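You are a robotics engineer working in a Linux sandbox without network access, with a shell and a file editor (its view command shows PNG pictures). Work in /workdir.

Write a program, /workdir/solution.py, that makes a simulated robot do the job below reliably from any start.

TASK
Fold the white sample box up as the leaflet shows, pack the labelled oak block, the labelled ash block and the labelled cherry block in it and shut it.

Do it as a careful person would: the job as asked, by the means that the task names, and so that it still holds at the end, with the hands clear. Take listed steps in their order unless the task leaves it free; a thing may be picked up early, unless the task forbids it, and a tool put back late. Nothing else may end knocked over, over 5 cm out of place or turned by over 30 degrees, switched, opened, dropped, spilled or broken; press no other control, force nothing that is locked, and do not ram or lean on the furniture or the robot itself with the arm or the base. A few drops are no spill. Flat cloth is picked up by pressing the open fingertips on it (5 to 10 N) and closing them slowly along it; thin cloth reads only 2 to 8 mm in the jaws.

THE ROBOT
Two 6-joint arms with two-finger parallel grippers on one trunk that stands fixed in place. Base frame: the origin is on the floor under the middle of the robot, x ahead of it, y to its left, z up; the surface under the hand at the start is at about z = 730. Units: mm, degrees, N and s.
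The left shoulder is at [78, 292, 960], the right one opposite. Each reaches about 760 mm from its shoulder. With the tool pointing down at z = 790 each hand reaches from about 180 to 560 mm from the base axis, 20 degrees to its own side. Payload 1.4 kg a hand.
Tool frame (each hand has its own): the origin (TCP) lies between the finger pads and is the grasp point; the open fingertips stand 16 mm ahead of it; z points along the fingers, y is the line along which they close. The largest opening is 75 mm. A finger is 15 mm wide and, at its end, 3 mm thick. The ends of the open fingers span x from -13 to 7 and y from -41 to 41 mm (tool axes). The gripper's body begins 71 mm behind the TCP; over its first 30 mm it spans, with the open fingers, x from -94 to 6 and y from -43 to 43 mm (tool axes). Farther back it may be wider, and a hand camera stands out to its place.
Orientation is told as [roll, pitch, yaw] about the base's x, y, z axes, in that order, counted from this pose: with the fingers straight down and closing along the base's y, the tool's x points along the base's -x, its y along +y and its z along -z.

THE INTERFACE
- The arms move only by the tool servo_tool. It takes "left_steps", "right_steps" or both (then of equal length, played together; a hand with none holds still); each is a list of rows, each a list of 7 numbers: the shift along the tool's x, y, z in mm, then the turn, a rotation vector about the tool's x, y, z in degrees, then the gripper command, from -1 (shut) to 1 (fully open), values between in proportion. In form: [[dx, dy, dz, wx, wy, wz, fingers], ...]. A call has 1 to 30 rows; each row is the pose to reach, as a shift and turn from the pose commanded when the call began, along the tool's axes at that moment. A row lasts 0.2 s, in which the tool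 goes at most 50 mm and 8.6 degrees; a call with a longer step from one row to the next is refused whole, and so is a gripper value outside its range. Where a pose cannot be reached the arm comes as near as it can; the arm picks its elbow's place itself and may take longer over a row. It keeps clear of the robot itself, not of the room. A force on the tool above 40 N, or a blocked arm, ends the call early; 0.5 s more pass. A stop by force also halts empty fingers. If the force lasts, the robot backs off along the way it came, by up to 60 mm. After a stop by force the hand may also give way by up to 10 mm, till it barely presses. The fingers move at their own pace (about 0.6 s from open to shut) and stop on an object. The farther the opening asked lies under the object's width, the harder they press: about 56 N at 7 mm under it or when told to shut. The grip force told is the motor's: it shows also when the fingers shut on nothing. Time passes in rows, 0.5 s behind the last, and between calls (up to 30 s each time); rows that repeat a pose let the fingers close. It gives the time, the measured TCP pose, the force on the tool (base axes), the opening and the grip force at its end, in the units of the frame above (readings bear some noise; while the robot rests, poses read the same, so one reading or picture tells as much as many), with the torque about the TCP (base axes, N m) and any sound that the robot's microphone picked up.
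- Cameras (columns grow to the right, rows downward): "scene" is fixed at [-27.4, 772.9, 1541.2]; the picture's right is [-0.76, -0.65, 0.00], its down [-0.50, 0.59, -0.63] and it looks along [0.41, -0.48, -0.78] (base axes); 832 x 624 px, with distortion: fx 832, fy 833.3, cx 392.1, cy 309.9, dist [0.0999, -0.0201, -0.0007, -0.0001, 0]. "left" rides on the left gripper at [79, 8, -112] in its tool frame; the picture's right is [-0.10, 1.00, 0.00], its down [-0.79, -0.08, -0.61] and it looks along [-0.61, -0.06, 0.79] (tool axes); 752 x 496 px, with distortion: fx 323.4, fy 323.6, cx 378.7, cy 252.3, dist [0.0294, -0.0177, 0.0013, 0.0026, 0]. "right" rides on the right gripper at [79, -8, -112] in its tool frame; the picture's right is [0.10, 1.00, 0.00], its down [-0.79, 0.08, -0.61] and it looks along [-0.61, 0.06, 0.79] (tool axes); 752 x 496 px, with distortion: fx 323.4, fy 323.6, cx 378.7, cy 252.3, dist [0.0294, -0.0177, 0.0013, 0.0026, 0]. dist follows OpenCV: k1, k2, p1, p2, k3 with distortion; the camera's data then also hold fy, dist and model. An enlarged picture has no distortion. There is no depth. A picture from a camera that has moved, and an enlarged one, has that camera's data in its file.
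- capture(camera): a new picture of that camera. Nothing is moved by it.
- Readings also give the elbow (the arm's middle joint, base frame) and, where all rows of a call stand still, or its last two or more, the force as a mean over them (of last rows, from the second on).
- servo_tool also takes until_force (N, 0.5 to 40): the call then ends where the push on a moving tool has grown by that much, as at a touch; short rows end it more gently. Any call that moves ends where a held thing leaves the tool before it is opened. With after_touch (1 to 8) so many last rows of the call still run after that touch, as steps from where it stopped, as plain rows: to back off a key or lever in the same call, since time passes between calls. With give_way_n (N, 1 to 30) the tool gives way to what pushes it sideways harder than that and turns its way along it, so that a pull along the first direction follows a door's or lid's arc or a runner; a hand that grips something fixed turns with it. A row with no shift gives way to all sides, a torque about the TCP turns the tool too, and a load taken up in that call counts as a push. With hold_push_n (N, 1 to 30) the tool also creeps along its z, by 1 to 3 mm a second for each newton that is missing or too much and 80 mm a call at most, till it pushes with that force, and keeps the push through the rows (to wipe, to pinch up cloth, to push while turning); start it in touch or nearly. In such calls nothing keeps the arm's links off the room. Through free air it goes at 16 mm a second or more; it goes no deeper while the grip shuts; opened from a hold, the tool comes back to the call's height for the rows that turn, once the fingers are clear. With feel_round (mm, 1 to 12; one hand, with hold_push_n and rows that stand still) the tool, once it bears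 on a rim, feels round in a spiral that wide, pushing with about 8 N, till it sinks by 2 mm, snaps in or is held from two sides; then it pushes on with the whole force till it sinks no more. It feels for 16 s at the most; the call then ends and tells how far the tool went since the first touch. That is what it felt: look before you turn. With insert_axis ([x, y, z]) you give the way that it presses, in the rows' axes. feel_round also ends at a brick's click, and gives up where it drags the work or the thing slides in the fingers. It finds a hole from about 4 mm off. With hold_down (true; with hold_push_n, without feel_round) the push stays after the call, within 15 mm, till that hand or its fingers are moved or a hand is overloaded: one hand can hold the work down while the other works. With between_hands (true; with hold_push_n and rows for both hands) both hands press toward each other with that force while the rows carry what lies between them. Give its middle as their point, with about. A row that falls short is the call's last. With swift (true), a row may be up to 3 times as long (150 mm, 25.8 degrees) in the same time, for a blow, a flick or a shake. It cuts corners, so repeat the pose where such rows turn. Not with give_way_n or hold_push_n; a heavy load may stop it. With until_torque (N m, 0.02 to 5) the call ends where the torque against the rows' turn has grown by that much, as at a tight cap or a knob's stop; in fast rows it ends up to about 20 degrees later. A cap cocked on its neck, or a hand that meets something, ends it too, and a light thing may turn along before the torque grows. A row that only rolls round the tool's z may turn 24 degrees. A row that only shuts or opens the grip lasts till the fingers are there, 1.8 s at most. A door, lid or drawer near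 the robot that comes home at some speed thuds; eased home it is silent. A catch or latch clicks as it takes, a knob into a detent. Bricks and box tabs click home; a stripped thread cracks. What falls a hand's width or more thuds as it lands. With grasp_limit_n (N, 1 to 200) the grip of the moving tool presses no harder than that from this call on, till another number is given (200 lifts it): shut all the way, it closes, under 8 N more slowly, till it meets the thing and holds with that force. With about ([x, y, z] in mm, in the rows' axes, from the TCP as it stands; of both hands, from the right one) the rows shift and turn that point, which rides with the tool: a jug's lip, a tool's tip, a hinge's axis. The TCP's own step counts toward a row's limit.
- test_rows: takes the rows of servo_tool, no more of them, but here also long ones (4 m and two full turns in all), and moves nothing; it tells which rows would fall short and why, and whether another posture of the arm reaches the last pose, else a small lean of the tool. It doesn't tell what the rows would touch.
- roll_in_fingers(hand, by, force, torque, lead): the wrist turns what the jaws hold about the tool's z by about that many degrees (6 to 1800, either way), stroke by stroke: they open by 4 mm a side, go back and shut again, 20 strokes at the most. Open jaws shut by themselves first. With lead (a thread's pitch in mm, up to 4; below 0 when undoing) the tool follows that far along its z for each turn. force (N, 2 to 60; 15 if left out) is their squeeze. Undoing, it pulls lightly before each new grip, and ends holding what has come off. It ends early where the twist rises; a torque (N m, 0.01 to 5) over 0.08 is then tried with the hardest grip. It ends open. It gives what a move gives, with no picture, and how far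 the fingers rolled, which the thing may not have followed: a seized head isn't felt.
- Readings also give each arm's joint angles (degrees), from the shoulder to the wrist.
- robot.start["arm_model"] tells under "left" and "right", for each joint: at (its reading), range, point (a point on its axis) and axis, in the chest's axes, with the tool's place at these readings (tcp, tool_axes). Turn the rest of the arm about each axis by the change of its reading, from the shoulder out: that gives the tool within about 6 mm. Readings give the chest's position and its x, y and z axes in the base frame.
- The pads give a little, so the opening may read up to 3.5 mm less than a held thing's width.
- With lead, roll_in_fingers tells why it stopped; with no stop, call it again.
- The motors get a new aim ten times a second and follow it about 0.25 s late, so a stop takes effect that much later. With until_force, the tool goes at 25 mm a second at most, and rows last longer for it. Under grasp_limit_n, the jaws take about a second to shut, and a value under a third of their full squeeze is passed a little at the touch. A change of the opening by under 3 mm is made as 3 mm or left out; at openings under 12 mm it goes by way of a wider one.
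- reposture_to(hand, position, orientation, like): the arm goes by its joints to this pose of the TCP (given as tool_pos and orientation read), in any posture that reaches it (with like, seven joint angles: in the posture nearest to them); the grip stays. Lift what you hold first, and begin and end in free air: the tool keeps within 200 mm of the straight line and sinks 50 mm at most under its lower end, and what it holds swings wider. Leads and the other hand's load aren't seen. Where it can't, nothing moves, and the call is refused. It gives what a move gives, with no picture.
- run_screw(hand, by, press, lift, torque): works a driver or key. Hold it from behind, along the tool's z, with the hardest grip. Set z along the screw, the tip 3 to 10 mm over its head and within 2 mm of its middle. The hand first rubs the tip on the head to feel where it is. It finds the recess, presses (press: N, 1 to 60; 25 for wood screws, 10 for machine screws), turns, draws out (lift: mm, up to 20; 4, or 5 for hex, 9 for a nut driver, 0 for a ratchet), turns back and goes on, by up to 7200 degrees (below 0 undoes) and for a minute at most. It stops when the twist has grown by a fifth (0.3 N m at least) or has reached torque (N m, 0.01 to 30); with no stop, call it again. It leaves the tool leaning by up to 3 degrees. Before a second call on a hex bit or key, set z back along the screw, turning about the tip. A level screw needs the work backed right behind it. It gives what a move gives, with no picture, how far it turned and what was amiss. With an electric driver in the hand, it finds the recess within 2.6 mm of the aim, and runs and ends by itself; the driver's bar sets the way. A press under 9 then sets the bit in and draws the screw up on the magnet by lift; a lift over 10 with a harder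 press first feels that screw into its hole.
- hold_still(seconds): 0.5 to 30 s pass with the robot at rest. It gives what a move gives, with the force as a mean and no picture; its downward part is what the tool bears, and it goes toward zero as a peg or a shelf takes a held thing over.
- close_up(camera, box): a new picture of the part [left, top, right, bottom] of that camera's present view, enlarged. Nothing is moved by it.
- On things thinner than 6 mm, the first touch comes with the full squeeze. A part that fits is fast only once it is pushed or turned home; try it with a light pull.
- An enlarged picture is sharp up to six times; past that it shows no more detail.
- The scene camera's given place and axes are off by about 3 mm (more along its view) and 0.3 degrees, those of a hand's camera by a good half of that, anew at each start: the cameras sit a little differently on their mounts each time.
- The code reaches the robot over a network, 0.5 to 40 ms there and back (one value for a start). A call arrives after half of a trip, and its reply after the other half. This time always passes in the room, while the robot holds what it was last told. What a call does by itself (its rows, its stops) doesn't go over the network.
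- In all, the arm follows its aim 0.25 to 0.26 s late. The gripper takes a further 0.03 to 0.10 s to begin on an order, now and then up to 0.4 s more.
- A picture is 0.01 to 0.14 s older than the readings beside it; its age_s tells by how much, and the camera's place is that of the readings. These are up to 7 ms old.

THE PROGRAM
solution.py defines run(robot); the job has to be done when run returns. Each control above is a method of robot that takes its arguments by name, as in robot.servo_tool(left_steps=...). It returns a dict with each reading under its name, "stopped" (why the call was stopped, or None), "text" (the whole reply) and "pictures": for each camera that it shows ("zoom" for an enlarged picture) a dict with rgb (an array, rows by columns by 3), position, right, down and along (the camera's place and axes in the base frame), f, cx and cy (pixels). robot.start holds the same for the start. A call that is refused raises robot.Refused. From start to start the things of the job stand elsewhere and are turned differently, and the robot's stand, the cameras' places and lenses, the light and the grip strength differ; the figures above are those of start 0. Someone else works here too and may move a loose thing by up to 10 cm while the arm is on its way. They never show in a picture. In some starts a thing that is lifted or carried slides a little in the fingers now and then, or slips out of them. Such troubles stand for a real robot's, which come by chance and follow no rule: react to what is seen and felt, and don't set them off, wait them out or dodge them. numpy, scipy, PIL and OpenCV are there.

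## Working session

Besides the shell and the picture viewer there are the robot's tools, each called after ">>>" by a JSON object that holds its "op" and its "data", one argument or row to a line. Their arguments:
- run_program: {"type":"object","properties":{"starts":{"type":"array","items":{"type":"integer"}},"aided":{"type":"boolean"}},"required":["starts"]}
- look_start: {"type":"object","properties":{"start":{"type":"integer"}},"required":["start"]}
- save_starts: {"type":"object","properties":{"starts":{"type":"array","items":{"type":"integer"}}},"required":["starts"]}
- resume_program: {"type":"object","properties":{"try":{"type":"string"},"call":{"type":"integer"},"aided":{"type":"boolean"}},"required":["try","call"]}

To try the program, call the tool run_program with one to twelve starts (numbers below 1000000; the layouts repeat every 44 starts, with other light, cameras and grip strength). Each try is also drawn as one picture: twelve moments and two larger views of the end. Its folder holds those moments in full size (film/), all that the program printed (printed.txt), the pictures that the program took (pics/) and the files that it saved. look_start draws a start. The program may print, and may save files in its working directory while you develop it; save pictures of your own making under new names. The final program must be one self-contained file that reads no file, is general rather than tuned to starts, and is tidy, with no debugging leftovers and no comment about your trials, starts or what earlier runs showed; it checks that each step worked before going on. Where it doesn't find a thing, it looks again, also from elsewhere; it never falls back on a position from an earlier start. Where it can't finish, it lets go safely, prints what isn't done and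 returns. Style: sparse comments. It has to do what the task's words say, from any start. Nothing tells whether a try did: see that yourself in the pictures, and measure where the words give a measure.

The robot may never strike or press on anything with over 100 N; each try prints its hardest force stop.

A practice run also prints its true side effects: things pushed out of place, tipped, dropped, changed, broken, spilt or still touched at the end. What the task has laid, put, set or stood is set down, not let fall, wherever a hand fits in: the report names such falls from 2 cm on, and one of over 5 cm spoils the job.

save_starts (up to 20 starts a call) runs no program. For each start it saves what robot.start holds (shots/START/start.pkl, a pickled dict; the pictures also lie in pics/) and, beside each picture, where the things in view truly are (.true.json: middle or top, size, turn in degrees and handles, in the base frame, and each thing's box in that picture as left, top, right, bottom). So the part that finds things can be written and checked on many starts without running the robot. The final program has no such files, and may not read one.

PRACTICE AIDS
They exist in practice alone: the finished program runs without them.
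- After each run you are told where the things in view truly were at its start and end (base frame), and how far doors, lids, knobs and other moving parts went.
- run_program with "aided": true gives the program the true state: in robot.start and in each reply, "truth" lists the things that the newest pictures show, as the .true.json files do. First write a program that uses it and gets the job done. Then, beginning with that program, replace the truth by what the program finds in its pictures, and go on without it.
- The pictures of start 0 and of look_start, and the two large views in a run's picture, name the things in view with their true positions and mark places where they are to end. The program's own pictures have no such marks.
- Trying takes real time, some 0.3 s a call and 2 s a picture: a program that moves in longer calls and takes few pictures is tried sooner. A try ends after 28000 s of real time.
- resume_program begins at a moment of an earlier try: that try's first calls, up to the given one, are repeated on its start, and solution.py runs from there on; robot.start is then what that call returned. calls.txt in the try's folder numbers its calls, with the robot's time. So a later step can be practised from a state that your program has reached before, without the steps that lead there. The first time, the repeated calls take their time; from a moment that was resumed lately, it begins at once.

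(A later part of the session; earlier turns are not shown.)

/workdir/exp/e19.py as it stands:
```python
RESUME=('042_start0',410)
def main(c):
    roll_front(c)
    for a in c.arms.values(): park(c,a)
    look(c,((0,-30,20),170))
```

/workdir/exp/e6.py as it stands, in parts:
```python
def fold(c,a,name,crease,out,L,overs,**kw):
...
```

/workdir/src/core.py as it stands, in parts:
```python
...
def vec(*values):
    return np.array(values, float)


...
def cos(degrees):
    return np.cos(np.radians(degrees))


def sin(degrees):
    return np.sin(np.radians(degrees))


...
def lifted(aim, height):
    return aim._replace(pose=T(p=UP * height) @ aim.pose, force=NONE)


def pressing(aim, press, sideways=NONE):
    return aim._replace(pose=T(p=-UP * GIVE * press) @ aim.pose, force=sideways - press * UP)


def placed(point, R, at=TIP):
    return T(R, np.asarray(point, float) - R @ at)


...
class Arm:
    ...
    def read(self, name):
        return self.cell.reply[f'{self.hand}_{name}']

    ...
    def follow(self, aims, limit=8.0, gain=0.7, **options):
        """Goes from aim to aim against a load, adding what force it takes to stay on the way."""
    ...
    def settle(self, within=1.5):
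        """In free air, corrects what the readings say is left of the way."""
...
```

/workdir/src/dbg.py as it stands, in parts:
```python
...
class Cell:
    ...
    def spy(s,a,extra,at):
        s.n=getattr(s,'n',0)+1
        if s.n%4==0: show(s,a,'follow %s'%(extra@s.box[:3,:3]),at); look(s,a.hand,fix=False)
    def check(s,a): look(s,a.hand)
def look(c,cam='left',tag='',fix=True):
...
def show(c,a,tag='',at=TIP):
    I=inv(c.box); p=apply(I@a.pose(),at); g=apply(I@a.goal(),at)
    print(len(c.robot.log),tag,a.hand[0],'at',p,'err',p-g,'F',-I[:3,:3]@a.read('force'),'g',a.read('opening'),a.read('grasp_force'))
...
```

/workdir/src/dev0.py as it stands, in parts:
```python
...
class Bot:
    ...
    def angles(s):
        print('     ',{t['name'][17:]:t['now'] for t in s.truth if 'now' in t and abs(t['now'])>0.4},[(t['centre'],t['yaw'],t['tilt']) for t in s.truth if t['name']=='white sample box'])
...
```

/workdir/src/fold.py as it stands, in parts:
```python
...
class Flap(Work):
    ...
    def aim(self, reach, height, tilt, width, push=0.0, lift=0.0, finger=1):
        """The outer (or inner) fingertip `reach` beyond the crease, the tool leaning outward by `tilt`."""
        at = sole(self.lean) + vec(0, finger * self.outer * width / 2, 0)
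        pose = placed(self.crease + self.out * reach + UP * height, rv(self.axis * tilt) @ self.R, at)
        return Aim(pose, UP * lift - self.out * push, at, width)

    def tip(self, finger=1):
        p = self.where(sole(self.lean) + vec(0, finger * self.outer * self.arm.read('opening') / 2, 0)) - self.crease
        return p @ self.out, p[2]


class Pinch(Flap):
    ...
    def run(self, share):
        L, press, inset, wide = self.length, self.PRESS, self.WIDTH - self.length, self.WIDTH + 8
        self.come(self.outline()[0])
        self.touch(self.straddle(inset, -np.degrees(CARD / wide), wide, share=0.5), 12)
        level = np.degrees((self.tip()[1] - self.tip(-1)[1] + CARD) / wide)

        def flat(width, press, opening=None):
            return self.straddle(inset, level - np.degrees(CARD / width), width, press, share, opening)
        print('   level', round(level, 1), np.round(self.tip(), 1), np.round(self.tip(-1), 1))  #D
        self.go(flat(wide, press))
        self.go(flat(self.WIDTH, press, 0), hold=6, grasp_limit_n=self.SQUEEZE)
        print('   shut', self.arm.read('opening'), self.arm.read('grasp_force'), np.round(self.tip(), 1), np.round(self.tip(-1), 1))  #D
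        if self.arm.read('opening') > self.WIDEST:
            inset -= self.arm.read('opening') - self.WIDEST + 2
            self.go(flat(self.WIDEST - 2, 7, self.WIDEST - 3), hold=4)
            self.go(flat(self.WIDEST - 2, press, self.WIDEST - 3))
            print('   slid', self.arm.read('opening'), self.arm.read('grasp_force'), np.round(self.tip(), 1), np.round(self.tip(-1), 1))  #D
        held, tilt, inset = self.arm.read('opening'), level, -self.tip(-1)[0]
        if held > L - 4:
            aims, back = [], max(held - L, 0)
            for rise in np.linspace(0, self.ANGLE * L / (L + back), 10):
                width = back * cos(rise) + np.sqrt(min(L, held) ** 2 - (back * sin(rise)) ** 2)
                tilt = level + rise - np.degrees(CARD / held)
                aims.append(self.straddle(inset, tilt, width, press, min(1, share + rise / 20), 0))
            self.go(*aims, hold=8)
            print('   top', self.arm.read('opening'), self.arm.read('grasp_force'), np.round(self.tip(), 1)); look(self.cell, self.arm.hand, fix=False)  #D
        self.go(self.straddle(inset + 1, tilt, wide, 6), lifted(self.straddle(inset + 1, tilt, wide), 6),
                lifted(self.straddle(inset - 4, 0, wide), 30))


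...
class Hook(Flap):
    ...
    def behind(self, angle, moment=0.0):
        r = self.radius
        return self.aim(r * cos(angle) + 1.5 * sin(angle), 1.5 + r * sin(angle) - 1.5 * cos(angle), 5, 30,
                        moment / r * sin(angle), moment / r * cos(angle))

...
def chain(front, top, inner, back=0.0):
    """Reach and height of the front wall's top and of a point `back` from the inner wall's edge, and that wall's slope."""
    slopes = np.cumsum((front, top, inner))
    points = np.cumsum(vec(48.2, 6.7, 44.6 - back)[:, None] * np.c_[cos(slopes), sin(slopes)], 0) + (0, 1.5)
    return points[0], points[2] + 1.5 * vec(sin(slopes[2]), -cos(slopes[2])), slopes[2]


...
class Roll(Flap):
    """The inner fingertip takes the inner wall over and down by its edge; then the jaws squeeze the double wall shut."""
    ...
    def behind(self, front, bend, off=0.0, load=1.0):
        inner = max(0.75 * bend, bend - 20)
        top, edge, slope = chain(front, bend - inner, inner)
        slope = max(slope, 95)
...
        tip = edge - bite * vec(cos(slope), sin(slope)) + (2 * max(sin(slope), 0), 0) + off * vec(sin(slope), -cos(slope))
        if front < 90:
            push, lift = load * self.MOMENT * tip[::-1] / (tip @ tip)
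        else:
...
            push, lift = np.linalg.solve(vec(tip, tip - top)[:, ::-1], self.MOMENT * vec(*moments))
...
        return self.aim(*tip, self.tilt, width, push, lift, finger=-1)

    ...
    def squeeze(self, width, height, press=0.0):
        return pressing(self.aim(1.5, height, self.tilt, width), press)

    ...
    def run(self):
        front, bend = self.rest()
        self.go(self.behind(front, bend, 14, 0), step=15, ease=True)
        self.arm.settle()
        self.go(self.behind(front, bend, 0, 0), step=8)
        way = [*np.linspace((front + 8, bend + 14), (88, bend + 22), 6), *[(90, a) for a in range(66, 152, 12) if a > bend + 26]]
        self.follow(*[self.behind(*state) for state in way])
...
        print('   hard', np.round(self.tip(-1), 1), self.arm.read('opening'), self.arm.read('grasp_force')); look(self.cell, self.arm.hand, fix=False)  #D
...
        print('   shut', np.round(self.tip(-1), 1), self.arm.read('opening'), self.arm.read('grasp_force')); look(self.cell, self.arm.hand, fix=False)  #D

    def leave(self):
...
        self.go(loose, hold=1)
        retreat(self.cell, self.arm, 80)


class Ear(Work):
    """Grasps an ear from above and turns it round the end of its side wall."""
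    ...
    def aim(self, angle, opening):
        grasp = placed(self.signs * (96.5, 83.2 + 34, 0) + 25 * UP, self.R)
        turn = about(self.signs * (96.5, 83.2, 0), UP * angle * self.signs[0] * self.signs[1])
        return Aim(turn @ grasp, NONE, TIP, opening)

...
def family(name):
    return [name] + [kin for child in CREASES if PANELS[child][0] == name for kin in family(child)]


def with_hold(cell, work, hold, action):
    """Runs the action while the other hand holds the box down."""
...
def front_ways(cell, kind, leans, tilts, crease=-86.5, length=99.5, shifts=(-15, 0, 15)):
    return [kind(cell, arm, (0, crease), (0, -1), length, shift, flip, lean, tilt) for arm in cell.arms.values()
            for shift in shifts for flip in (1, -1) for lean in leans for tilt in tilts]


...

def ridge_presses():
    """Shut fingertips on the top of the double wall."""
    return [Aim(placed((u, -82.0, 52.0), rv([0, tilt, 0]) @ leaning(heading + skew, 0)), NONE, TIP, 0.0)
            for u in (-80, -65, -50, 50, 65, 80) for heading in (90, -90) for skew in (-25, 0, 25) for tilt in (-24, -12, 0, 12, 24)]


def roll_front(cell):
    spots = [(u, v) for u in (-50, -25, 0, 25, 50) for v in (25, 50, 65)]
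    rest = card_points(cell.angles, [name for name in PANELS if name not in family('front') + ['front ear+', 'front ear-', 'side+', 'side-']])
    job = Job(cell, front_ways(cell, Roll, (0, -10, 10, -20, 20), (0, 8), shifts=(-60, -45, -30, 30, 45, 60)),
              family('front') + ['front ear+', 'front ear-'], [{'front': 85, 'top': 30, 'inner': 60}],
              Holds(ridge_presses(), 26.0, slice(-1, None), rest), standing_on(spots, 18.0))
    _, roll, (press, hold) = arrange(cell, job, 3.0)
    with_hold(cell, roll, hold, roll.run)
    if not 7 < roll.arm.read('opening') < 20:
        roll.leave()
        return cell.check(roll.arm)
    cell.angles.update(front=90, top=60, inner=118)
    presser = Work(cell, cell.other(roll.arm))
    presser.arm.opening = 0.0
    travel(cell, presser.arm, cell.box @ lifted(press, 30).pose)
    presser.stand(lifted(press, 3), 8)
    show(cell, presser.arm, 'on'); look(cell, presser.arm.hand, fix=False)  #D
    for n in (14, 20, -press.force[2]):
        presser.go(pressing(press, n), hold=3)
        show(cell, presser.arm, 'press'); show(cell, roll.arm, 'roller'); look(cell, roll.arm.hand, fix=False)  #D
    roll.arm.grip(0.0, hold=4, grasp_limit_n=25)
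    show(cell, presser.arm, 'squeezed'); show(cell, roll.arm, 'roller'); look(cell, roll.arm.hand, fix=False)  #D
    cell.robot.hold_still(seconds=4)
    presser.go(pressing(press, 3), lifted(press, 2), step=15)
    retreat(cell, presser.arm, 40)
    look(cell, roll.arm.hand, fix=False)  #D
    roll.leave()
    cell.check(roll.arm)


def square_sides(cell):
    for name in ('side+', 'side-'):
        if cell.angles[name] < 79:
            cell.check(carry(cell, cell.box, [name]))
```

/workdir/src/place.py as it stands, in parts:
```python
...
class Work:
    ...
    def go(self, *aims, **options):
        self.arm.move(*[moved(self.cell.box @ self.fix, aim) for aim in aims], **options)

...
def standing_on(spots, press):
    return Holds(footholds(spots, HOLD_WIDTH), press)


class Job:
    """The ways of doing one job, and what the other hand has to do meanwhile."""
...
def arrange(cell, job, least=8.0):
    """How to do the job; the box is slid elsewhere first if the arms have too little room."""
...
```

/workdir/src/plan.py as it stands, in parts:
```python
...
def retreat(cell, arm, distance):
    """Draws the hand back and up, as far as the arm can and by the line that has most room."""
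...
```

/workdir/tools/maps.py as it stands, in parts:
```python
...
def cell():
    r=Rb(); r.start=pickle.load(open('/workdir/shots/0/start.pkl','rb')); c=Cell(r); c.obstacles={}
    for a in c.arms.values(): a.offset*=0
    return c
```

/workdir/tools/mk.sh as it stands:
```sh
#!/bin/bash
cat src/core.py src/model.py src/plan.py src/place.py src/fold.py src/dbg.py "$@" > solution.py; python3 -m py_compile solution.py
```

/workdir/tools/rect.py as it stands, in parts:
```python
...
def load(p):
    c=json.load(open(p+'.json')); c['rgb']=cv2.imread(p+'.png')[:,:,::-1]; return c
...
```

>>> {"op": "resume_program", "data": {
  "try": "042_start0",
  "call": 410,
  "aided": true
}}

```text
start 0: the program ran to its end; ended at 975 s after 56 calls; force stops 0; side effects: none; picture: runs/046_start0/film.png
truly, at the start (base frame, mm): white sample box middle [336.0, 246.0, 731.0], turned -7.0 degrees; labelled oak block middle [517.0, -143.0, 751.0], turned 71.0 degrees; white sample box inside top [336.0, 248.0, 733.0], turned -7.0 degrees; labelled ash block middle [441.0, -117.0, 751.0], turned 71.0 degrees; labelled cherry block middle [366.0, -90.0, 751.0], turned 71.0 degrees; order board middle [441.0, -117.0, 736.0], turned 71.0 degrees; white sample box inner wall middle [317.0, 82.0, 731.0], turned to 0.0 degrees (shut 90.0, open 0.0); white sample box front wall middle [324.0, 136.0, 731.0], turned to -0.0 degrees (shut 90.0, open 0.0); white sample box wall top middle [320.0, 109.0, 731.0], turned to -0.0 degrees (shut 90.0, open 0.0); white sample box left front ear middle [204.0, 148.0, 731.0], turned to -0.0 degrees (shut 90.0, open 0.0); white sample box left side middle [216.0, 260.0, 731.0], turned to 0.0 degrees (shut 90.0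, open 0.0); white sample box right front ear middle [443.0, 121.0, 731.0], turned to -0.0 degrees (shut 90.0, open 0.0); white sample box right side middle [456.0, 232.0, 731.0], turned to 0.0 degrees (shut 90.0, open 0.0); white sample box back wall middle [349.0, 356.0, 731.0], turned to -0.0 degrees (shut 90.0, open 0.0); white sample box left back ear middle [229.0, 369.0, 731.0], turned to 0.0 degrees (shut 90.0, open 0.0); white sample box right back ear middle [469.0, 342.0, 731.0], turned to 0.0 degrees (shut 90.0, open 0.0)
truly, at the end (base frame, mm): white sample box middle [308.0, 227.0, 732.0], turned -11.0 degrees; labelled oak block middle [517.0, -143.0, 751.0], turned 71.0 degrees; white sample box inside top [308.0, 229.0, 733.0], turned -11.0 degrees; labelled ash block middle [441.0, -117.0, 751.0], turned 71.0 degrees; labelled cherry block middle [366.0, -90.0, 751.0], turned 71.0 degrees; white sample box left back ear middle [252.0, 327.0, 759.0], turned to 80.1 degrees (shut 90.0, open 0.0); white sample box right back ear middle [393.0, 297.0, 757.0], turned to 87.0 degrees (shut 90.0, open 0.0); white sample box back wall middle [329.0, 336.0, 732.0], turned to -0.0 degrees (shut 90.0, open 0.0); white sample box lid middle [349.0, 439.0, 731.0], turned to 0.0 degrees (shut 90.0, open 0.0); white sample box left lid wing middle [241.0, 464.0, 732.0], turned to 0.5 degrees (shut 90.0, open 0.0); white sample box left side middle [210.0, 246.0, 755.0], turned to 81.2 degrees (shut 90.0, open 0.0); white sample box right side middle [404.0, 208.0, 756.0], turned to 87.6 degrees (shut 90.0, open 0.0); white sample box right lid wing middle [459.0, 421.0, 732.0], turned to 0.1 degrees (shut 90.0, open 0.0); white sample box lid flap middle [369.0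, 538.0, 732.0], turned to 0.1 degrees (shut 90.0, open 0.0); white sample box inner wall middle [288.0, 127.0, 791.0], turned to 78.3 degrees (shut 90.0, open 0.0); white sample box left front ear middle [221.0, 154.0, 760.0], turned to 80.6 degrees (shut 90.0, open 0.0)
truly, parts that move: white sample box inner wall turns from 90 (shut) to 0 (open) degrees: 0 at the start, 0 to 131.1 on the way, 78.3 at the end; white sample box front wall turns from 90 (shut) to 0 (open) degrees: -0 at the start, -0 to 90.5 on the way, 52 at the end; white sample box wall top turns from 90 (shut) to 0 (open) degrees: -0 at the start, -0 to 20.6 on the way, 8.1 at the end; white sample box left front ear turns from 90 (shut) to 0 (open) degrees: -0 at the start, -0 to 92.4 on the way, 80.6 at the end; white sample box left side turns from 90 (shut) to 0 (open) degrees: 0 at the start, 0 to 87.6 on the way, 81.2 at the end; white sample box right front ear turns from 90 (shut) to 0 (open) degrees: -0 at the start, -0 to 90 on the way, 85.7 at the end; white sample box right side turns from 90 (shut) to 0 (open) degrees: 0 at the start, 0 to 91.3 on the way, 87.6 at the end; white sample box back wall turns from 90 (shut) to 0 (open) degrees: -0 at the start, -0 to -0 on the way, -0 at the end
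score 9 Roll right [ 30.  -86.5   0. ] 8 [0.9 0.  0.3] -20 hold [ 80. -81.  52.] [-0.4  0.  -0.9] -26.0 hold [25. 50.  3.] [ 0.  0. -1.] -18.0
424 follow [-0.5 -0.2 -1.5] r at [  32.5 -107.9   73.5] err [ 2.5 -3.2  1.2] F [ 0.1 10.7 -0.6] g 13.1 0.0
425  front=52 inner=45 -be=80 -fe=80 -side=80 +be=87 +fe=87 +side=90 wall top=12 (323, 227, 731, -9, 0)
429 follow [-1.6 -2.7  0.4] r at [ 28.8 -52.9  60. ] err [-1.2  0.3 -4.3] F [-1.8  8.1 -6.8] g 46.9 0.7
430  front=90 inner=61 -fe=92 -side=78 +fe=90 wall top=16 
434 follow [ 0.4 -0.3 -2.8] r at [ 29.8 -56.1  42.9] err [-0.2 -0.8  6.1] F [ -0.8  -3.5 -10.2] g 35.5 1.1
435  inner=92 -fe=90 -side=80 
438  inner=108 -side=82 wall top=13 
   hard [-16.6  37.9] 15.5 37.1
440  inner=122 -side=85 wall top=21 
   shut [-16.2  38.5] 15.4 10.8
442  inner=126 wall top=18 
446 on l at [ 83.4 -80.   51.7] err [ 3.4  1.  -2.1] F [  0.3   0.2 -10.7] g 0.0 2.8
447  inner=129 -side=86 wall top=16 (323, 227, 732, -9, 0)
448 press l at [ 84.1 -80.2  50.5] err [4.1 0.8 0.7] F [  5.7  -1.1 -16.2] g 0.0 2.1
448 roller r at [ 38.3 -78.3  39.5] err [ 3.1  4.  19.8] F [ 1.  -0.5 -3.9] g 14.9 8.6
449   
450 press l at [ 84.4 -79.9  49.8] err [4.4 1.1 1. ] F [ -2.1  -0.8 -23.1] g 0.0 2.1
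450 roller r at [ 38.4 -77.9  39.6] err [ 3.2  4.4 19.9] F [ 1.7 -1.9 -4.2] g 14.8 7.6
451   
452 press l at [ 83.5 -70.5  34.6] err [  3.5  10.5 -13.3] F [  1.8  -2.2 -25.5] g 0.0 2.4
452 roller r at [ 39.2 -78.7  39.5] err [ 4.   3.6 19.8] F [ 2.   0.9 -3. ] g 13.9 8.9
453  +side=87 wall top=20 
454 squeezed l at [ 83.5 -70.5  34.6] err [  3.5  10.5 -13.3] F [  1.6  -0.1 -23.8] g 0.0 2.2
454 roller r at [ 38.9 -78.6  39.3] err [ 3.7  3.7 19.6] F [ 2.3  1.4 -4.4] g 13.2 21.7
455   
459  inner=131 -side=88 (324, 227, 732, -9, 0)
462  front=52 inner=79 -fe=81 -side=81 +fe=86 wall top=8 (308, 227, 732, -11, 0)
  !! 466 None {'2.28 times; it has an f, cx and cy of its own': ''}
466
```

```bash
cd /workdir
python3 - <<'E'
p='src/fold.py'; s=open(p).read()
s=s.replace("bite = 21 if front < 90 else np.interp(bend, (55, 85), (19, 10))","bite = np.interp(slope, (100, 140, 180, 220, 240), (21, 13, 10, 9, 3))")
s=s.replace("moments = np.interp(bend, (105, 130), (1.4, 0.6)), np.interp(bend, (55, 80), (0.5, 1))","moments = 1.5, np.interp(bend, (55, 80), (0.5, 1))")
s=s.replace("np.interp(slope, (110, 150, 190, 210), (0, 14, 12, 4))","np.interp(slope, (110, 150, 190, 210), (0, 14, 12, 9))")
a=s.index("        look(self.cell, self.arm.hand, fix=False)  #D\n        self.go(self.squeeze(18"); b=s.index("        print('   hard'")
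s=s[:a]+'''        show(self.cell, self.arm, 'rolled', self.behind(90, 150).at); look(self.cell, self.arm.hand, fix=False)  #D
        for press in (8, 14, 20):
            if self.tip(-1)[1] > 19:
                self.go(self.aim(-33, 13, self.tilt, 43, press / 3, -press, finger=-1), step=5, hold=1)
                show(self.cell, self.arm, 'down', self.behind(90, 150).at)  #D
        self.go(self.aim(-30, 13, self.tilt, 36, 2, -2, finger=-1), self.squeeze(24, 13, 2), self.squeeze(12, 13, 4)._replace(opening=0.0),
                step=4, hold=5, grasp_limit_n=40)
'''+s[b:]
s=s.replace("self.go(self.squeeze(12, 17)._replace(opening=0.0), hold=2, grasp_limit_n=10)","self.go(self.squeeze(12, 13)._replace(opening=0.0), hold=2, grasp_limit_n=10)")
s=s.replace("loose = self.squeeze(10, 17)","loose = self.squeeze(10, 13)")
s=s.replace("placed((u, -81.0, 52.0)","placed((u, -82.0, 52.0)")
open(p,'w').write(s)
E
tools/mk.sh exp/e19.py; python3 tools/fake.py | cut -c1-150 | grep -v '^[0-9]* *$' | head -20; grep -n "class Roll" -A58 src/fold.py | sed -n 1,60p >/dev/null
```

```text
score 8 Roll right [ 30.  -86.5   0. ] 8 [0.9 0.  0.3] -20 hold [ 80. -82.  52.] [-0.4  0.  -0.9] -26.0 hold [25. 50.  3.] [ 0.  0. -1.] -18.0
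420 follow [-0. -0.  0.] r at [  30.  -103.5   75. ] err [0. 0. 0.] F [-0.2 -0.2 -0.8] g 13.999999999999998 0.0
425 follow [-0. -0.  0.] r at [ 30.  -52.   64.5] err [0. 0. 0.] F [-0.2 -0.2 -0.8] g 47.57238918373336 0.0
430 follow [-0. -0.  0.] r at [ 30.  -54.6  36.3] err [0. 0. 0.] F [-0.2 -0.2 -0.8] g 40.89331613903133 0.0
433 rolled r at [ 30.  -62.1  20.7] err [0. 0. 0.] F [-0.2 -0.2 -0.8] g 33.39057306595866 0.0
435 down r at [ 30.  -58.2  12.3] err [0. 0. 0.] F [-0.2 -0.2 -0.8] g 43.0 0.0
   hard [-4.4 13.2] 0.0 0.0
   shut [-4.4 13.8] 0.0 0.0
calls 29 time 50 cpu 1.2
```

>>> {"op": "resume_program", "data": {
  "try": "042_start0",
  "call": 410,
  "aided": true
}}

```text
start 0: the program ran to its end; ended at 931 s after 28 calls; force stops 0; side effects: sample box front is still touched; sample box inner is still touched; picture: runs/047_start0/film.png
truly, at the start (base frame, mm): white sample box middle [336.0, 246.0, 731.0], turned -7.0 degrees; labelled oak block middle [517.0, -143.0, 751.0], turned 71.0 degrees; white sample box inside top [336.0, 248.0, 733.0], turned -7.0 degrees; labelled ash block middle [441.0, -117.0, 751.0], turned 71.0 degrees; labelled cherry block middle [366.0, -90.0, 751.0], turned 71.0 degrees; order board middle [441.0, -117.0, 736.0], turned 71.0 degrees; white sample box inner wall middle [317.0, 82.0, 731.0], turned to 0.0 degrees (shut 90.0, open 0.0); white sample box front wall middle [324.0, 136.0, 731.0], turned to -0.0 degrees (shut 90.0, open 0.0); white sample box wall top middle [320.0, 109.0, 731.0], turned to -0.0 degrees (shut 90.0, open 0.0); white sample box left front ear middle [204.0, 148.0, 731.0], turned to -0.0 degrees (shut 90.0, open 0.0); white sample box left side middle [216.0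, 260.0, 731.0], turned to 0.0 degrees (shut 90.0, open 0.0); white sample box right front ear middle [443.0, 121.0, 731.0], turned to -0.0 degrees (shut 90.0, open 0.0); white sample box right side middle [456.0, 232.0, 731.0], turned to 0.0 degrees (shut 90.0, open 0.0); white sample box back wall middle [349.0, 356.0, 731.0], turned to -0.0 degrees (shut 90.0, open 0.0); white sample box left back ear middle [229.0, 369.0, 731.0], turned to 0.0 degrees (shut 90.0, open 0.0); white sample box right back ear middle [469.0, 342.0, 731.0], turned to 0.0 degrees (shut 90.0, open 0.0)
truly, at the end (base frame, mm): white sample box middle [324.0, 231.0, 732.0], turned -9.0 degrees; labelled oak block middle [517.0, -143.0, 751.0], turned 71.0 degrees; white sample box inside top [324.0, 233.0, 733.0], turned -9.0 degrees; labelled ash block middle [441.0, -117.0, 751.0], turned 71.0 degrees; labelled cherry block middle [366.0, -90.0, 751.0], turned 71.0 degrees; white sample box wall top middle [311.0, 146.0, 783.0], turned to 16.2 degrees (shut 90.0, open 0.0); white sample box inner wall middle [314.0, 167.0, 774.0], turned to 105.4 degrees (shut 90.0, open 0.0); white sample box front wall middle [311.0, 145.0, 756.0], turned to 89.0 degrees (shut 90.0, open 0.0); white sample box right front ear middle [378.0, 139.0, 756.0], turned to 89.5 degrees (shut 90.0, open 0.0); white sample box right back ear middle [406.0, 305.0, 756.0], turned to 87.1 degrees (shut 90.0, open 0.0); white sample box back wall middle [340.0, 341.0, 731.0], turned to 0.1 degrees (shut 90.0, open 0.0); white sample box right side middle [420.0, 217.0, 756.0], turned to 89.4 degrees (shut 90.0, open 0.0); white sample box left front ear middle [242.0, 159.0, 759.0], turned to 89.4 degrees (shut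 90.0, open 0.0); white sample box left back ear middle [265.0, 329.0, 759.0], turned to 80.2 degrees (shut 90.0, open 0.0); white sample box left side middle [226.0, 246.0, 756.0], turned to 82.7 degrees (shut 90.0, open 0.0); white sample box lid middle [356.0, 445.0, 731.0], turned to -0.0 degrees (shut 90.0, open 0.0)
truly, parts that move: white sample box inner wall turns from 90 (shut) to 0 (open) degrees: 0 at the start, 0 to 105.4 on the way, 105.4 at the end; white sample box front wall turns from 90 (shut) to 0 (open) degrees: -0 at the start, -0 to 90.6 on the way, 89 at the end; white sample box wall top turns from 90 (shut) to 0 (open) degrees: -0 at the start, -0 to 16.3 on the way, 16.2 at the end; white sample box left front ear turns from 90 (shut) to 0 (open) degrees: -0 at the start, -0 to 92.3 on the way, 89.4 at the end; white sample box left side turns from 90 (shut) to 0 (open) degrees: 0 at the start, 0 to 82.7 on the way, 82.7 at the end; white sample box right front ear turns from 90 (shut) to 0 (open) degrees: -0 at the start, -0 to 91.6 on the way, 89.5 at the end; white sample box right side turns from 90 (shut) to 0 (open) degrees: 0 at the start, 0 to 91.3 on the way, 89.4 at the end; white sample box back wall turns from 90 (shut) to 0 (open) degrees: -0 at the start, -0 to 0.2 on the way, 0.1 at the end
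score 8 Roll right [ 30.  -86.5   0. ] 8 [0.9 0.  0.3] -20 hold [ 80. -82.  52.] [-0.4  0.  -0.9] -26.0 hold [25. 50.  3.] [ 0.  0. -1.] -18.0
424 follow [-0.2  0.  -2.1] r at [  31.2 -106.1   74.5] err [ 1.2 -2.6 -0.5] F [-0.3  7.9 -0.1] g 13.1 0.0
425  front=54 inner=44 -be=80 -fe=80 -side=79 +be=87 +fe=87 +side=90 wall top=12 (323, 227, 731, -9, 0)
429 follow [-1.  -2.1 -0. ] r at [ 28.2 -49.2  64.4] err [-1.8  2.9 -0.1] F [-0.5  8.4 -5.6] g 47.8 0.9
430  front=90 inner=57 -fe=92 -side=78 +fe=90 wall top=15 
434 follow [ 0.8 -1.6 -2.6] r at [ 28.5 -50.7  42.1] err [-1.5  3.9  5.8] F [  1.    2.2 -11. ] g 41.0 1.2
435  inner=92 -side=80 
  !! 437 stopped in row 3 (right hand): the held thing left the tool; the commanded pose is now the measured one {}
TROUBLE the right arm was stopped
438  inner=105 -fe=89 -side=83 (324, 231, 732, -9, 0)
```

```bash
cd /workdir
python3 - <<'E'
import pickle
L=pickle.load(open('runs/047_start0/log.pkl','rb'))
for d in L[433:438]:
    if 'left_force' in d: print(d['time'],d['left_force'],d['left_tool_pos'],d['right_force'],d['right_tool_pos'],d['right_opening'],d['right_grasp_force'],d['arms']['right']['sent'][:3,3].round(1),d['arms']['right']['opening'],d['stopped'])
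E
grep -n "class Roll" -A62 src/fold.py
```

```text
928.6 [-0.8, -0.3, 21.2] [357.1, 273.8, 746.4] [-1.3, -2.0, 11.0] [333.7, 162.4, 798.0] 41.0 1.2 [309.8 125.7 737.3] 40.89331613903133 None
929.5 [1.1, 0.1, 21.5] [357.1, 273.5, 746.4] [-2.4, -3.4, 15.0] [333.8, 161.7, 793.0] 38.2 1.3 [306.8 114.7 720.4] 37.83321524013469 None
931.3 [0.5, 0.3, 1.0] [356.1, 274.9, 749.0] [1.3, 2.2, 1.6] [338.8, 166.9, 794.8] 33.8 3.2 [299.2  98.4 698. ] 33.39057306595866 stopped in row 3 (right hand): the held thing left the tool; the commanded pose is now the measured one
160:class Roll(Flap):
161-    """The inner fingertip takes the inner wall over and down by its edge; then the jaws squeeze the double wall shut."""
162-    MOMENT = 220.0
163-
164-    def behind(self, front, bend, off=0.0, load=1.0):
165-        inner = max(0.75 * bend, bend - 20)
166-        top, edge, slope = chain(front, bend - inner, inner)
167-        slope = max(slope, 95)
168-        bite = np.interp(slope, (100, 140, 180, 220, 240), (21, 13, 10, 9, 3))
169-        tip = edge - bite * vec(cos(slope), sin(slope)) + (2 * max(sin(slope), 0), 0) + off * vec(sin(slope), -cos(slope))
170-        if front < 90:
171-            push, lift = load * self.MOMENT * tip[::-1] / (tip @ tip)
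172-        else:
173-            moments = 1.5, np.interp(bend, (55, 80), (0.5, 1))
174-            push, lift = np.linalg.solve(vec(tip, tip - top)[:, ::-1], self.MOMENT * vec(*moments))
175-        width = max(14, top[0] - tip[0] + np.interp(slope, (110, 150, 190, 210), (0, 14, 12, 9)))
176-        return self.aim(*tip, self.tilt, width, push, lift, finger=-1)
177-
178-    def strain(self, spots):
179-        return np.abs((spots - self.crease) @ self.axis) / 12
180-
181-    def rest(self):
182-        return self.cell.angles['front'], self.cell.angles['top'] + self.cell.angles['inner']
183-
184-    def squeeze(self, width, height, press=0.0):
185-        return pressing(self.aim(1.5, height, self.tilt, width), press)
186-
187-    def outline(self):
188-        return [lifted(self.behind(*self.rest(), 14, 0), 50), self.behind(*self.rest(), 14, 0), self.behind(70, 55),
189-                self.behind(90, 100), self.squeeze(30, 14)]
190-
191-    def run(self):
192-        front, bend = self.rest()
193-        self.go(self.behind(front, bend, 14, 0), step=15, ease=True)
194-        self.arm.settle()
195-        self.go(self.behind(front, bend, 0, 0), step=8)
196-        way = [*np.linspace((front + 8, bend + 14), (88, bend + 22), 6), *[(90, a) for a in range(66, 152, 12) if a > bend + 26]]
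197-        self.follow(*[self.behind(*state) for state in way])
198-        show(self.cell, self.arm, 'rolled', self.behind(90, 150).at); look(self.cell, self.arm.hand, fix=False)  #D
199-        for press in (8, 14, 20):
200-            if self.tip(-1)[1] > 19:
201-                self.go(self.aim(-33, 13, self.tilt, 43, press / 3, -press, finger=-1), step=5, hold=1)
202-                show(self.cell, self.arm, 'down', self.behind(90, 150).at)  #D
203-        self.go(self.aim(-30, 13, self.tilt, 36, 2, -2, finger=-1), self.squeeze(24, 13, 2), self.squeeze(12, 13, 4)._replace(opening=0.0),
204-                step=4, hold=5, grasp_limit_n=40)
205-        print('   hard', np.round(self.tip(-1), 1), self.arm.read('opening'), self.arm.read('grasp_force')); look(self.cell, self.arm.hand, fix=False)  #D
206-        self.go(self.squeeze(12, 13)._replace(opening=0.0), hold=2, grasp_limit_n=10)
207-        print('   shut', np.round(self.tip(-1), 1), self.arm.read('opening'), self.arm.read('grasp_force')); look(self.cell, self.arm.hand, fix=False)  #D
208-
209-    def leave(self):
210-        loose = self.squeeze(10, 13)._replace(opening=self.arm.read('opening') + 18)
211-        self.go(loose, hold=1)
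212-        retreat(self.cell, self.arm, 80)
213-
214-
215-class Ear(Work):
216-    """Grasps an ear from above and turns it round the end of its side wall."""
217-
218-    def __init__(self, cell, arm, name, flip, lean):
219-        super().__init__(cell, arm)
220-        self.name, self.cost = name, abs(lean) / 3
221-        self.signs = np.sign(PANELS[name][3][0] + (0,))
222-        self.R = leaning(90 * flip, lean)
```

```bash
cd /workdir && python3 - <<'E'
p='src/fold.py'; s=open(p).read()
a=s.index('class Roll(Flap):'); b=s.index('class Ear(Work):')
s=s[:a]+'''class Roll(Flap):
    """The inner fingertip stands the front up, wipes over its top and down the inner wall; then the jaws squeeze."""
    MOMENT, BITE = 220.0, 30.0

    def behind(self, front, top, inner, off=0.0, load=1.0):
        end, edge, slope = chain(front, top, inner)
        slope = max(slope, 95)
        tip = edge - self.BITE * vec(cos(slope), sin(slope)) + (2 * max(sin(slope), 0), 0) + off * vec(sin(slope), -cos(slope))
        if front < 90:
            push, lift = load * self.MOMENT * tip[::-1] / (tip @ tip)
        else:
            push = np.interp(slope, (150, 185, 215), (7, 5, 0))
            lift = max(self.MOMENT - push * (tip[1] - end[1]), 0) / tip[0]
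        width = max(14, end[0] - tip[0] + np.interp(slope, (110, 150), (0, 20)))
        return self.aim(tip[0], max(tip[1], 9), self.tilt, width, push, lift, finger=-1)

    def strain(self, spots):
        return np.abs((spots - self.crease) @ self.axis) / 12

    def rest(self):
        return vec(*(self.cell.angles[name] for name in family('front')))

    def squeeze(self, width, press=0.0):
        return pressing(self.aim(1.5, 13, self.tilt, width), press)

    def outline(self):
        start = self.behind(*self.rest(), 14, 0)
        return [lifted(start, 50), start, self.behind(70, 20, 40), self.behind(90, 45, 45), self.squeeze(34, 10)]

    def run(self):
        rest = self.rest()
        self.go(self.behind(*rest, 14, 0), step=15, ease=True)
        self.arm.settle()
        self.go(self.behind(*rest, 0, 0), step=8)
        top, inner = rest[1:] + (8, 10)
        way = [*np.linspace(rest + (8, 5, 6), (88, top, inner), 6), *[(90, a, max(inner, 45)) for a in np.linspace(top, 85, 7)[1:]]]
        self.follow(*[self.behind(*state) for state in way])
        show(self.cell, self.arm, 'rolled', self.behind(90, 85, 45).at); look(self.cell, self.arm.hand, fix=False)  #D
        self.go(*[self.aim(-reach, height, self.tilt, reach + room, 1, -press, finger=-1)
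                  for reach, height, room, press in ((24, 36, 12, 12), (28, 28, 5, 10), (26, 20, 2, 10), (20, 14, 1.5, 10))],
                self.squeeze(12, 8)._replace(opening=0.0), step=4, hold=5, grasp_limit_n=40)
        print('   hard', np.round(self.tip(-1), 1), self.arm.read('opening'), self.arm.read('grasp_force')); look(self.cell, self.arm.hand, fix=False)  #D
        self.go(self.squeeze(12)._replace(opening=0.0), hold=2, grasp_limit_n=10)
        print('   shut', np.round(self.tip(-1), 1), self.arm.read('opening'), self.arm.read('grasp_force')); look(self.cell, self.arm.hand, fix=False)  #D

    def leave(self):
        self.go(self.squeeze(10)._replace(opening=self.arm.read('opening') + 18), hold=1)
        retreat(self.cell, self.arm, 80)


'''+s[b:]
open(p,'w').write(s)
p='src/dbg.py'; s=open(p).read()
s=s.replace("if s.n%4==0: show","if s.n%2==0 and s.n>4: show")
open(p,'w').write(s)
E
tools/mk.sh exp/e19.py; python3 tools/fake.py | cut -c1-150 | grep -v '^[0-9]* *$' | head -20
```

```text
score 6 Roll right [ 30.  -86.5   0. ] 8 [0.9 0.  0.3] -20 hold [ 80. -82.  52.] [-0.4  0.  -0.9] -26.0 hold [25. 50.  3.] [ 0.  0. -1.] -18.0
422 follow [-0. -0.  0.] r at [ 30.  -77.8  66.7] err [0. 0. 0.] F [-0.2 -0.2 -0.8] g 25.611517708885106 0.0
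425 follow [-0. -0.  0.] r at [ 30.  -68.4  58.4] err [0. 0. 0.] F [-0.2 -0.2 -0.8] g 38.127977729238665 0.0
428 follow [-0. -0.  0.] r at [ 30.  -66.2  50.2] err [0. 0. 0.] F [-0.2 -0.2 -0.8] g 40.31135867303145 0.0
431 follow [-0. -0.  0.] r at [ 30.  -67.7  42. ] err [0. 0. 0.] F [-0.2 -0.2 -0.8] g 38.82293476128159 0.0
432 rolled r at [ 30.  -67.7  42. ] err [0. 0. 0.] F [-0.2 -0.2 -0.8] g 38.82293476128159 0.0
   hard [-4.4 12.6] 0.0 0.0
   shut [-4.4 13.8] 0.0 0.0
calls 26 time 49 cpu 1.3
```

>>> {"op": "resume_program", "data": {
  "try": "042_start0",
  "call": 410,
  "aided": true
}}

```text
start 0: the program ran to its end; ended at 977 s after 59 calls; force stops 0; side effects: none; picture: runs/048_start0/film.png
truly, at the start (base frame, mm): white sample box middle [336.0, 246.0, 731.0], turned -7.0 degrees; labelled oak block middle [517.0, -143.0, 751.0], turned 71.0 degrees; white sample box inside top [336.0, 248.0, 733.0], turned -7.0 degrees; labelled ash block middle [441.0, -117.0, 751.0], turned 71.0 degrees; labelled cherry block middle [366.0, -90.0, 751.0], turned 71.0 degrees; order board middle [441.0, -117.0, 736.0], turned 71.0 degrees; white sample box inner wall middle [317.0, 82.0, 731.0], turned to 0.0 degrees (shut 90.0, open 0.0); white sample box front wall middle [324.0, 136.0, 731.0], turned to -0.0 degrees (shut 90.0, open 0.0); white sample box wall top middle [320.0, 109.0, 731.0], turned to -0.0 degrees (shut 90.0, open 0.0); white sample box left front ear middle [204.0, 148.0, 731.0], turned to -0.0 degrees (shut 90.0, open 0.0); white sample box left side middle [216.0, 260.0, 731.0], turned to 0.0 degrees (shut 90.0, open 0.0); white sample box right front ear middle [443.0, 121.0, 731.0], turned to -0.0 degrees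 (shut 90.0, open 0.0); white sample box right side middle [456.0, 232.0, 731.0], turned to 0.0 degrees (shut 90.0, open 0.0); white sample box back wall middle [349.0, 356.0, 731.0], turned to -0.0 degrees (shut 90.0, open 0.0); white sample box left back ear middle [229.0, 369.0, 731.0], turned to 0.0 degrees (shut 90.0, open 0.0); white sample box right back ear middle [469.0, 342.0, 731.0], turned to 0.0 degrees (shut 90.0, open 0.0)
truly, at the end (base frame, mm): white sample box middle [376.0, 171.0, 732.0], turned -14.0 degrees; labelled oak block middle [517.0, -143.0, 751.0], turned 71.0 degrees; white sample box inside top [377.0, 173.0, 733.0], turned -14.0 degrees; labelled ash block middle [441.0, -117.0, 751.0], turned 71.0 degrees; labelled cherry block middle [366.0, -90.0, 751.0], turned 71.0 degrees; white sample box left back ear middle [327.0, 274.0, 759.0], turned to 80.1 degrees (shut 90.0, open 0.0); white sample box left lid wing middle [323.0, 411.0, 732.0], turned to 0.4 degrees (shut 90.0, open 0.0); white sample box lid middle [430.0, 381.0, 732.0], turned to -0.0 degrees (shut 90.0, open 0.0); white sample box back wall middle [404.0, 278.0, 732.0], turned to 0.0 degrees (shut 90.0, open 0.0); white sample box left side middle [279.0, 196.0, 755.0], turned to 81.3 degrees (shut 90.0, open 0.0); white sample box right back ear middle [465.0, 236.0, 756.0], turned to 86.9 degrees (shut 90.0, open 0.0); white sample box lid flap middle [455.0, 478.0, 732.0], turned to 0.1 degrees (shut 90.0, open 0.0); white sample box right lid wing middle [538.0, 356.0, 732.0], turned to 0.2 degrees (shut 90.0, open 0.0); white sample box inner wall middle [353.0, 79.0, 784.0], turned to 75.9 degrees (shut 90.0, open 0.0); white sample box right side middle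 [470.0, 147.0, 756.0], turned to 89.7 degrees (shut 90.0, open 0.0); white sample box left front ear middle [285.0, 104.0, 760.0], turned to 80.7 degrees (shut 90.0, open 0.0)
truly, parts that move: white sample box inner wall turns from 90 (shut) to 0 (open) degrees: 0 at the start, 0 to 126.8 on the way, 75.9 at the end; white sample box front wall turns from 90 (shut) to 0 (open) degrees: -0 at the start, -0 to 90.6 on the way, 85 at the end; white sample box wall top turns from 90 (shut) to 0 (open) degrees: -0 at the start, -0 to 58.8 on the way, 39.3 at the end; white sample box left front ear turns from 90 (shut) to 0 (open) degrees: -0 at the start, -0 to 92.6 on the way, 80.7 at the end; white sample box left side turns from 90 (shut) to 0 (open) degrees: 0 at the start, 0 to 87.9 on the way, 81.3 at the end; white sample box right front ear turns from 90 (shut) to 0 (open) degrees: -0 at the start, -0 to 90.9 on the way, 89.3 at the end; white sample box right side turns from 90 (shut) to 0 (open) degrees: 0 at the start, 0 to 91.3 on the way, 89.7 at the end; white sample box back wall turns from 90 (shut) to 0 (open) degrees: -0 at the start, -1.6 to 1.4 on the way, 0 at the end
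score 6 Roll right [ 30.  -86.5   0. ] 8 [0.9 0.  0.3] -20 hold [ 80. -82.  52.] [-0.4  0.  -0.9] -26.0 hold [25. 50.  3.] [ 0.  0. -1.] -18.0
426 follow [-1.  -1.1 -2.9] r at [ 32.3 -70.7  68.5] err [2.3 7.  1.8] F [-0.   8.5 -3.3] g 25.0 0.1
427  front=84 inner=47 -be=80 -fe=88 -side=78 +be=87 +fe=89 +side=89 wall top=13 (323, 227, 731, -9, 0)
429 follow [-2.8 -5.1  0.9] r at [ 29.2 -59.4  56.5] err [-0.8  8.9 -1.9] F [-1.8  3.1 -8.2] g 39.1 1.0
430  front=90 inner=64 -fe=93 +fe=91 wall top=17 
432 follow [-3.1 -6.6  2. ] r at [ 28.4 -63.6  49.9] err [-1.6  2.6 -0.4] F [ -2.7  -2.7 -10.1] g 39.4 2.5
433  front=87 inner=80 -fe=89 +fe=89 
435 follow [-2.1 -5.9  1. ] r at [ 28.6 -68.7  44. ] err [-1.4 -1.   1.9] F [ -2.5  -6.2 -11.8] g 39.6 3.4
436  inner=87 -side=80 
436 rolled r at [ 28.6 -68.7  44. ] err [-1.4 -1.   1.9] F [ -2.5  -6.2 -11.8] g 39.6 3.4
437   
   hard [-19.3  29.9] 18.5 27.8
439  front=90 inner=119 -side=86 wall top=30 
   shut [-18.5  31.8] 17.3 7.9
441  inner=124 wall top=28 
447 on l at [ 80.6 -81.8  51.8] err [ 0.6  0.2 -1.9] F [-4.6 -1.2 -9.7] g 0.0 2.6
448  inner=126 wall top=26 (323, 227, 732, -9, 0)
449 press l at [ 80.7 -81.9  51. ] err [0.7 0.1 1.3] F [ -1.8  -0.9 -17.4] g 0.0 2.6
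449 roller r at [ 39.8 -77.   32.9] err [ 4.7  5.3 17.2] F [ 0.2 -1.7 -0.5] g 16.9 5.7
450   
451 press l at [ 80.9 -81.6  50.1] err [0.9 0.4 1.3] F [  1.   -2.  -21.9] g 0.0 2.6
451 roller r at [ 39.4 -77.6  31.7] err [ 4.2  4.7 16. ] F [ 2.1  1.4 -0.8] g 16.2 7.3
452  wall top=28 
453 press l at [ 81.3 -81.3  48.8] err [1.3 0.7 1. ] F [ -3.1  -1.1 -27.7] g 0.0 2.8
453 roller r at [ 39.4 -77.6  31.7] err [ 4.2  4.7 16. ] F [ 1.2  2.2 -0.9] g 15.8 5.5
454   
455 squeezed l at [ 81.2 -81.   47.5] err [ 1.2  1.  -0.3] F [  1.8  -1.1 -27.6] g 0.0 2.9
455 roller r at [ 38.9 -80.6  31.7] err [ 3.8  1.7 16. ] F [ 0.9  3.3 -2.6] g 10.8 19.6
456  back=-2 -side=88 wall top=44 (323, 227, 734, -9, 2)
  !! 459 None {'left hand out of reach, approached as far as the arm can': 'row 3 (row 3: joint 4 at its end (1 is at the shoulder); short by 5.0 mm and 0.0 degrees)'}
460  inner=120 wall top=59 (323, 226, 743, -9, 7)
  !! 462 None {'right hand out of reach, approached as far as the arm can': 'row 5 (row 5: the arm would meet the other arm; short by 8.0 mm and 0.0 degrees)'}
463  back=1 front=85 inner=96 wall top=40 (310, 214, 769, -11, 8)
  !! 469 None {'2.29 times; it has an f, cx and cy of its own': ''}
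469  inner=76 -fe=81 -side=81 (376, 171, 732, -14, 0)
```

```bash
cd /workdir && cp src/fold.py exp/fold_with_ridge_press.py
python3 - <<'E'
p='src/fold.py'; s=open(p).read()
s=s.replace("    MOMENT, BITE = 220.0, 30.0\n","    MOMENT = 220.0\n")
s=s.replace("tip = edge - self.BITE * vec(cos(slope), sin(slope))","bite = 40 if front < 90 else 33\n        tip = edge - bite * vec(cos(slope), sin(slope))")
s=s.replace("return self.aim(tip[0], max(tip[1], 9), self.tilt,","return self.aim(tip[0], max(tip[1], 6), np.interp(slope, (130, 200), (self.tilt, 0)),")
s=s.replace("return pressing(self.aim(1.5, 13, self.tilt, width), press)","return pressing(self.aim(1.5, 13, 0, width), press)")
a=s.index("        top, inner = rest[1:] + (8, 10)"); b=s.index("class Ear(Work):")
s=s[:a]+'''        top, inner = rest[1:] + (7, 10)
        self.follow(*[self.behind(*state) for state in np.linspace(rest + (8, 7, 12), (89, top, inner), 6)])
        show(self.cell, self.arm, 'up', self.behind(89, top, inner).at); look(self.cell, self.arm.hand, fix=False)  #D
        for a in np.linspace(top, 85, 7)[1:]:
            self.go(self.behind(90, a, max(inner, 45)), step=4, hold=1)
            show(self.cell, self.arm, 'wipe', self.behind(90, a, 45).at); look(self.cell, self.arm.hand, fix=False)  #D
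        self.go(*[self.aim(-reach, height, 0, reach + room, 1, -press, finger=-1)
                  for reach, height, room, press in ((24, 36, 14, 12), (28, 28, 10, 12), (28, 20, 8, 12), (26, 13, 6, 10))], step=4, hold=2)
        show(self.cell, self.arm, 'down', self.arm and self.aim(0, 0, 0, 32, finger=-1).at); look(self.cell, self.arm.hand, fix=False)  #D
        self.go(self.squeeze(22, 8), self.squeeze(12, 8)._replace(opening=0.0), step=4, hold=8, grasp_limit_n=40)
        print('   hard', np.round(self.tip(-1), 1), self.arm.read('opening'), self.arm.read('grasp_force')); look(self.cell, self.arm.hand, fix=False)  #D
        self.go(self.squeeze(10)._replace(opening=self.arm.read('opening') + 22), hold=1)
        look(self.cell, self.arm.hand, fix=False)  #D
        retreat(self.cell, self.arm, 80)


'''+s[b:]
a=s.index('def ridge_presses('); b=s.index('def square_sides(')
s=s[:a]+'''def roll_front(cell):
    spots = [(u, v) for u in (-25, 0, 25) for v in (25, 50, 65)]
    job = Job(cell, front_ways(cell, Roll, (0, -10, 10), (0, 8)), family('front') + ['front ear+', 'front ear-'],
              [{'front': 85, 'top': 30, 'inner': 60}], standing_on(spots, 18.0))
    choice = arrange(cell, job, 3.0)
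    with_hold(cell, choice.work, *choice.holds, choice.work.run)
    cell.check(choice.work.arm)


'''+s[b:]
open(p,'w').write(s)
p='src/dbg.py'; s=open(p).read()
s=s.replace("if s.n%2==0 and s.n>4: show","if s.n%3==0: show")
open(p,'w').write(s)
E
tools/mk.sh exp/e19.py; python3 tools/fake.py | cut -c1-150 | grep -v '^[0-9]* *$' | head -20
```

```text
score 11 Roll right [ 15.  -86.5   0. ] 0 [1.  0.  0.2] -10 hold [ 0. 65.  3.] [ 0.  0. -1.] -18.0
419 follow [-0. -0.  0.] r at [  15.  -124.2   48.3] err [0. 0. 0.] F [-0.2 -0.2 -0.8] g 13.999999999999998 0.0
423 follow [-0. -0.  0.] r at [ 15.  -84.6  60.3] err [0. 0. 0.] F [-0.2 -0.2 -0.8] g 17.90638528112721 0.0
424 up r at [ 15.  -84.6  60.3] err [0. 0. 0.] F [-0.2 -0.2 -0.8] g 17.90638528112721 0.0
426 wipe r at [ 15.  -74.   61.1] err [0. 0. 0.] F [-0.2 -0.2 -0.8] g 32.53490625313938 0.0
428 wipe r at [ 15.  -71.5  58.2] err [0. 0. 0.] F [-0.2 -0.2 -0.8] g 35.03216439916071 0.0
430 wipe r at [ 15.  -69.8  54.8] err [0. 0. 0.] F [-0.2 -0.2 -0.8] g 36.732931881122724 0.0
432 wipe r at [ 15.  -69.1  51.2] err [0. 0. 0.] F [-0.2 -0.2 -0.8] g 37.42404374444395 0.0
434 wipe r at [ 15.  -69.1  47.5] err [0. 0. 0.] F [-0.2 -0.2 -0.8] g 37.353641286294724 0.0
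436 wipe r at [ 15. -70.  44.] err [0. 0. 0.] F [-0.2 -0.2 -0.8] g 36.52480143192465 0.0
438 down r at [ 15.  -60.5  13. ] err [0. 0. 0.] F [-0.2 -0.2 -0.8] g 32.0 0.0
   hard [-4.5 11.7] 0.0 0.0
calls 25 time 52 cpu 0.8
```

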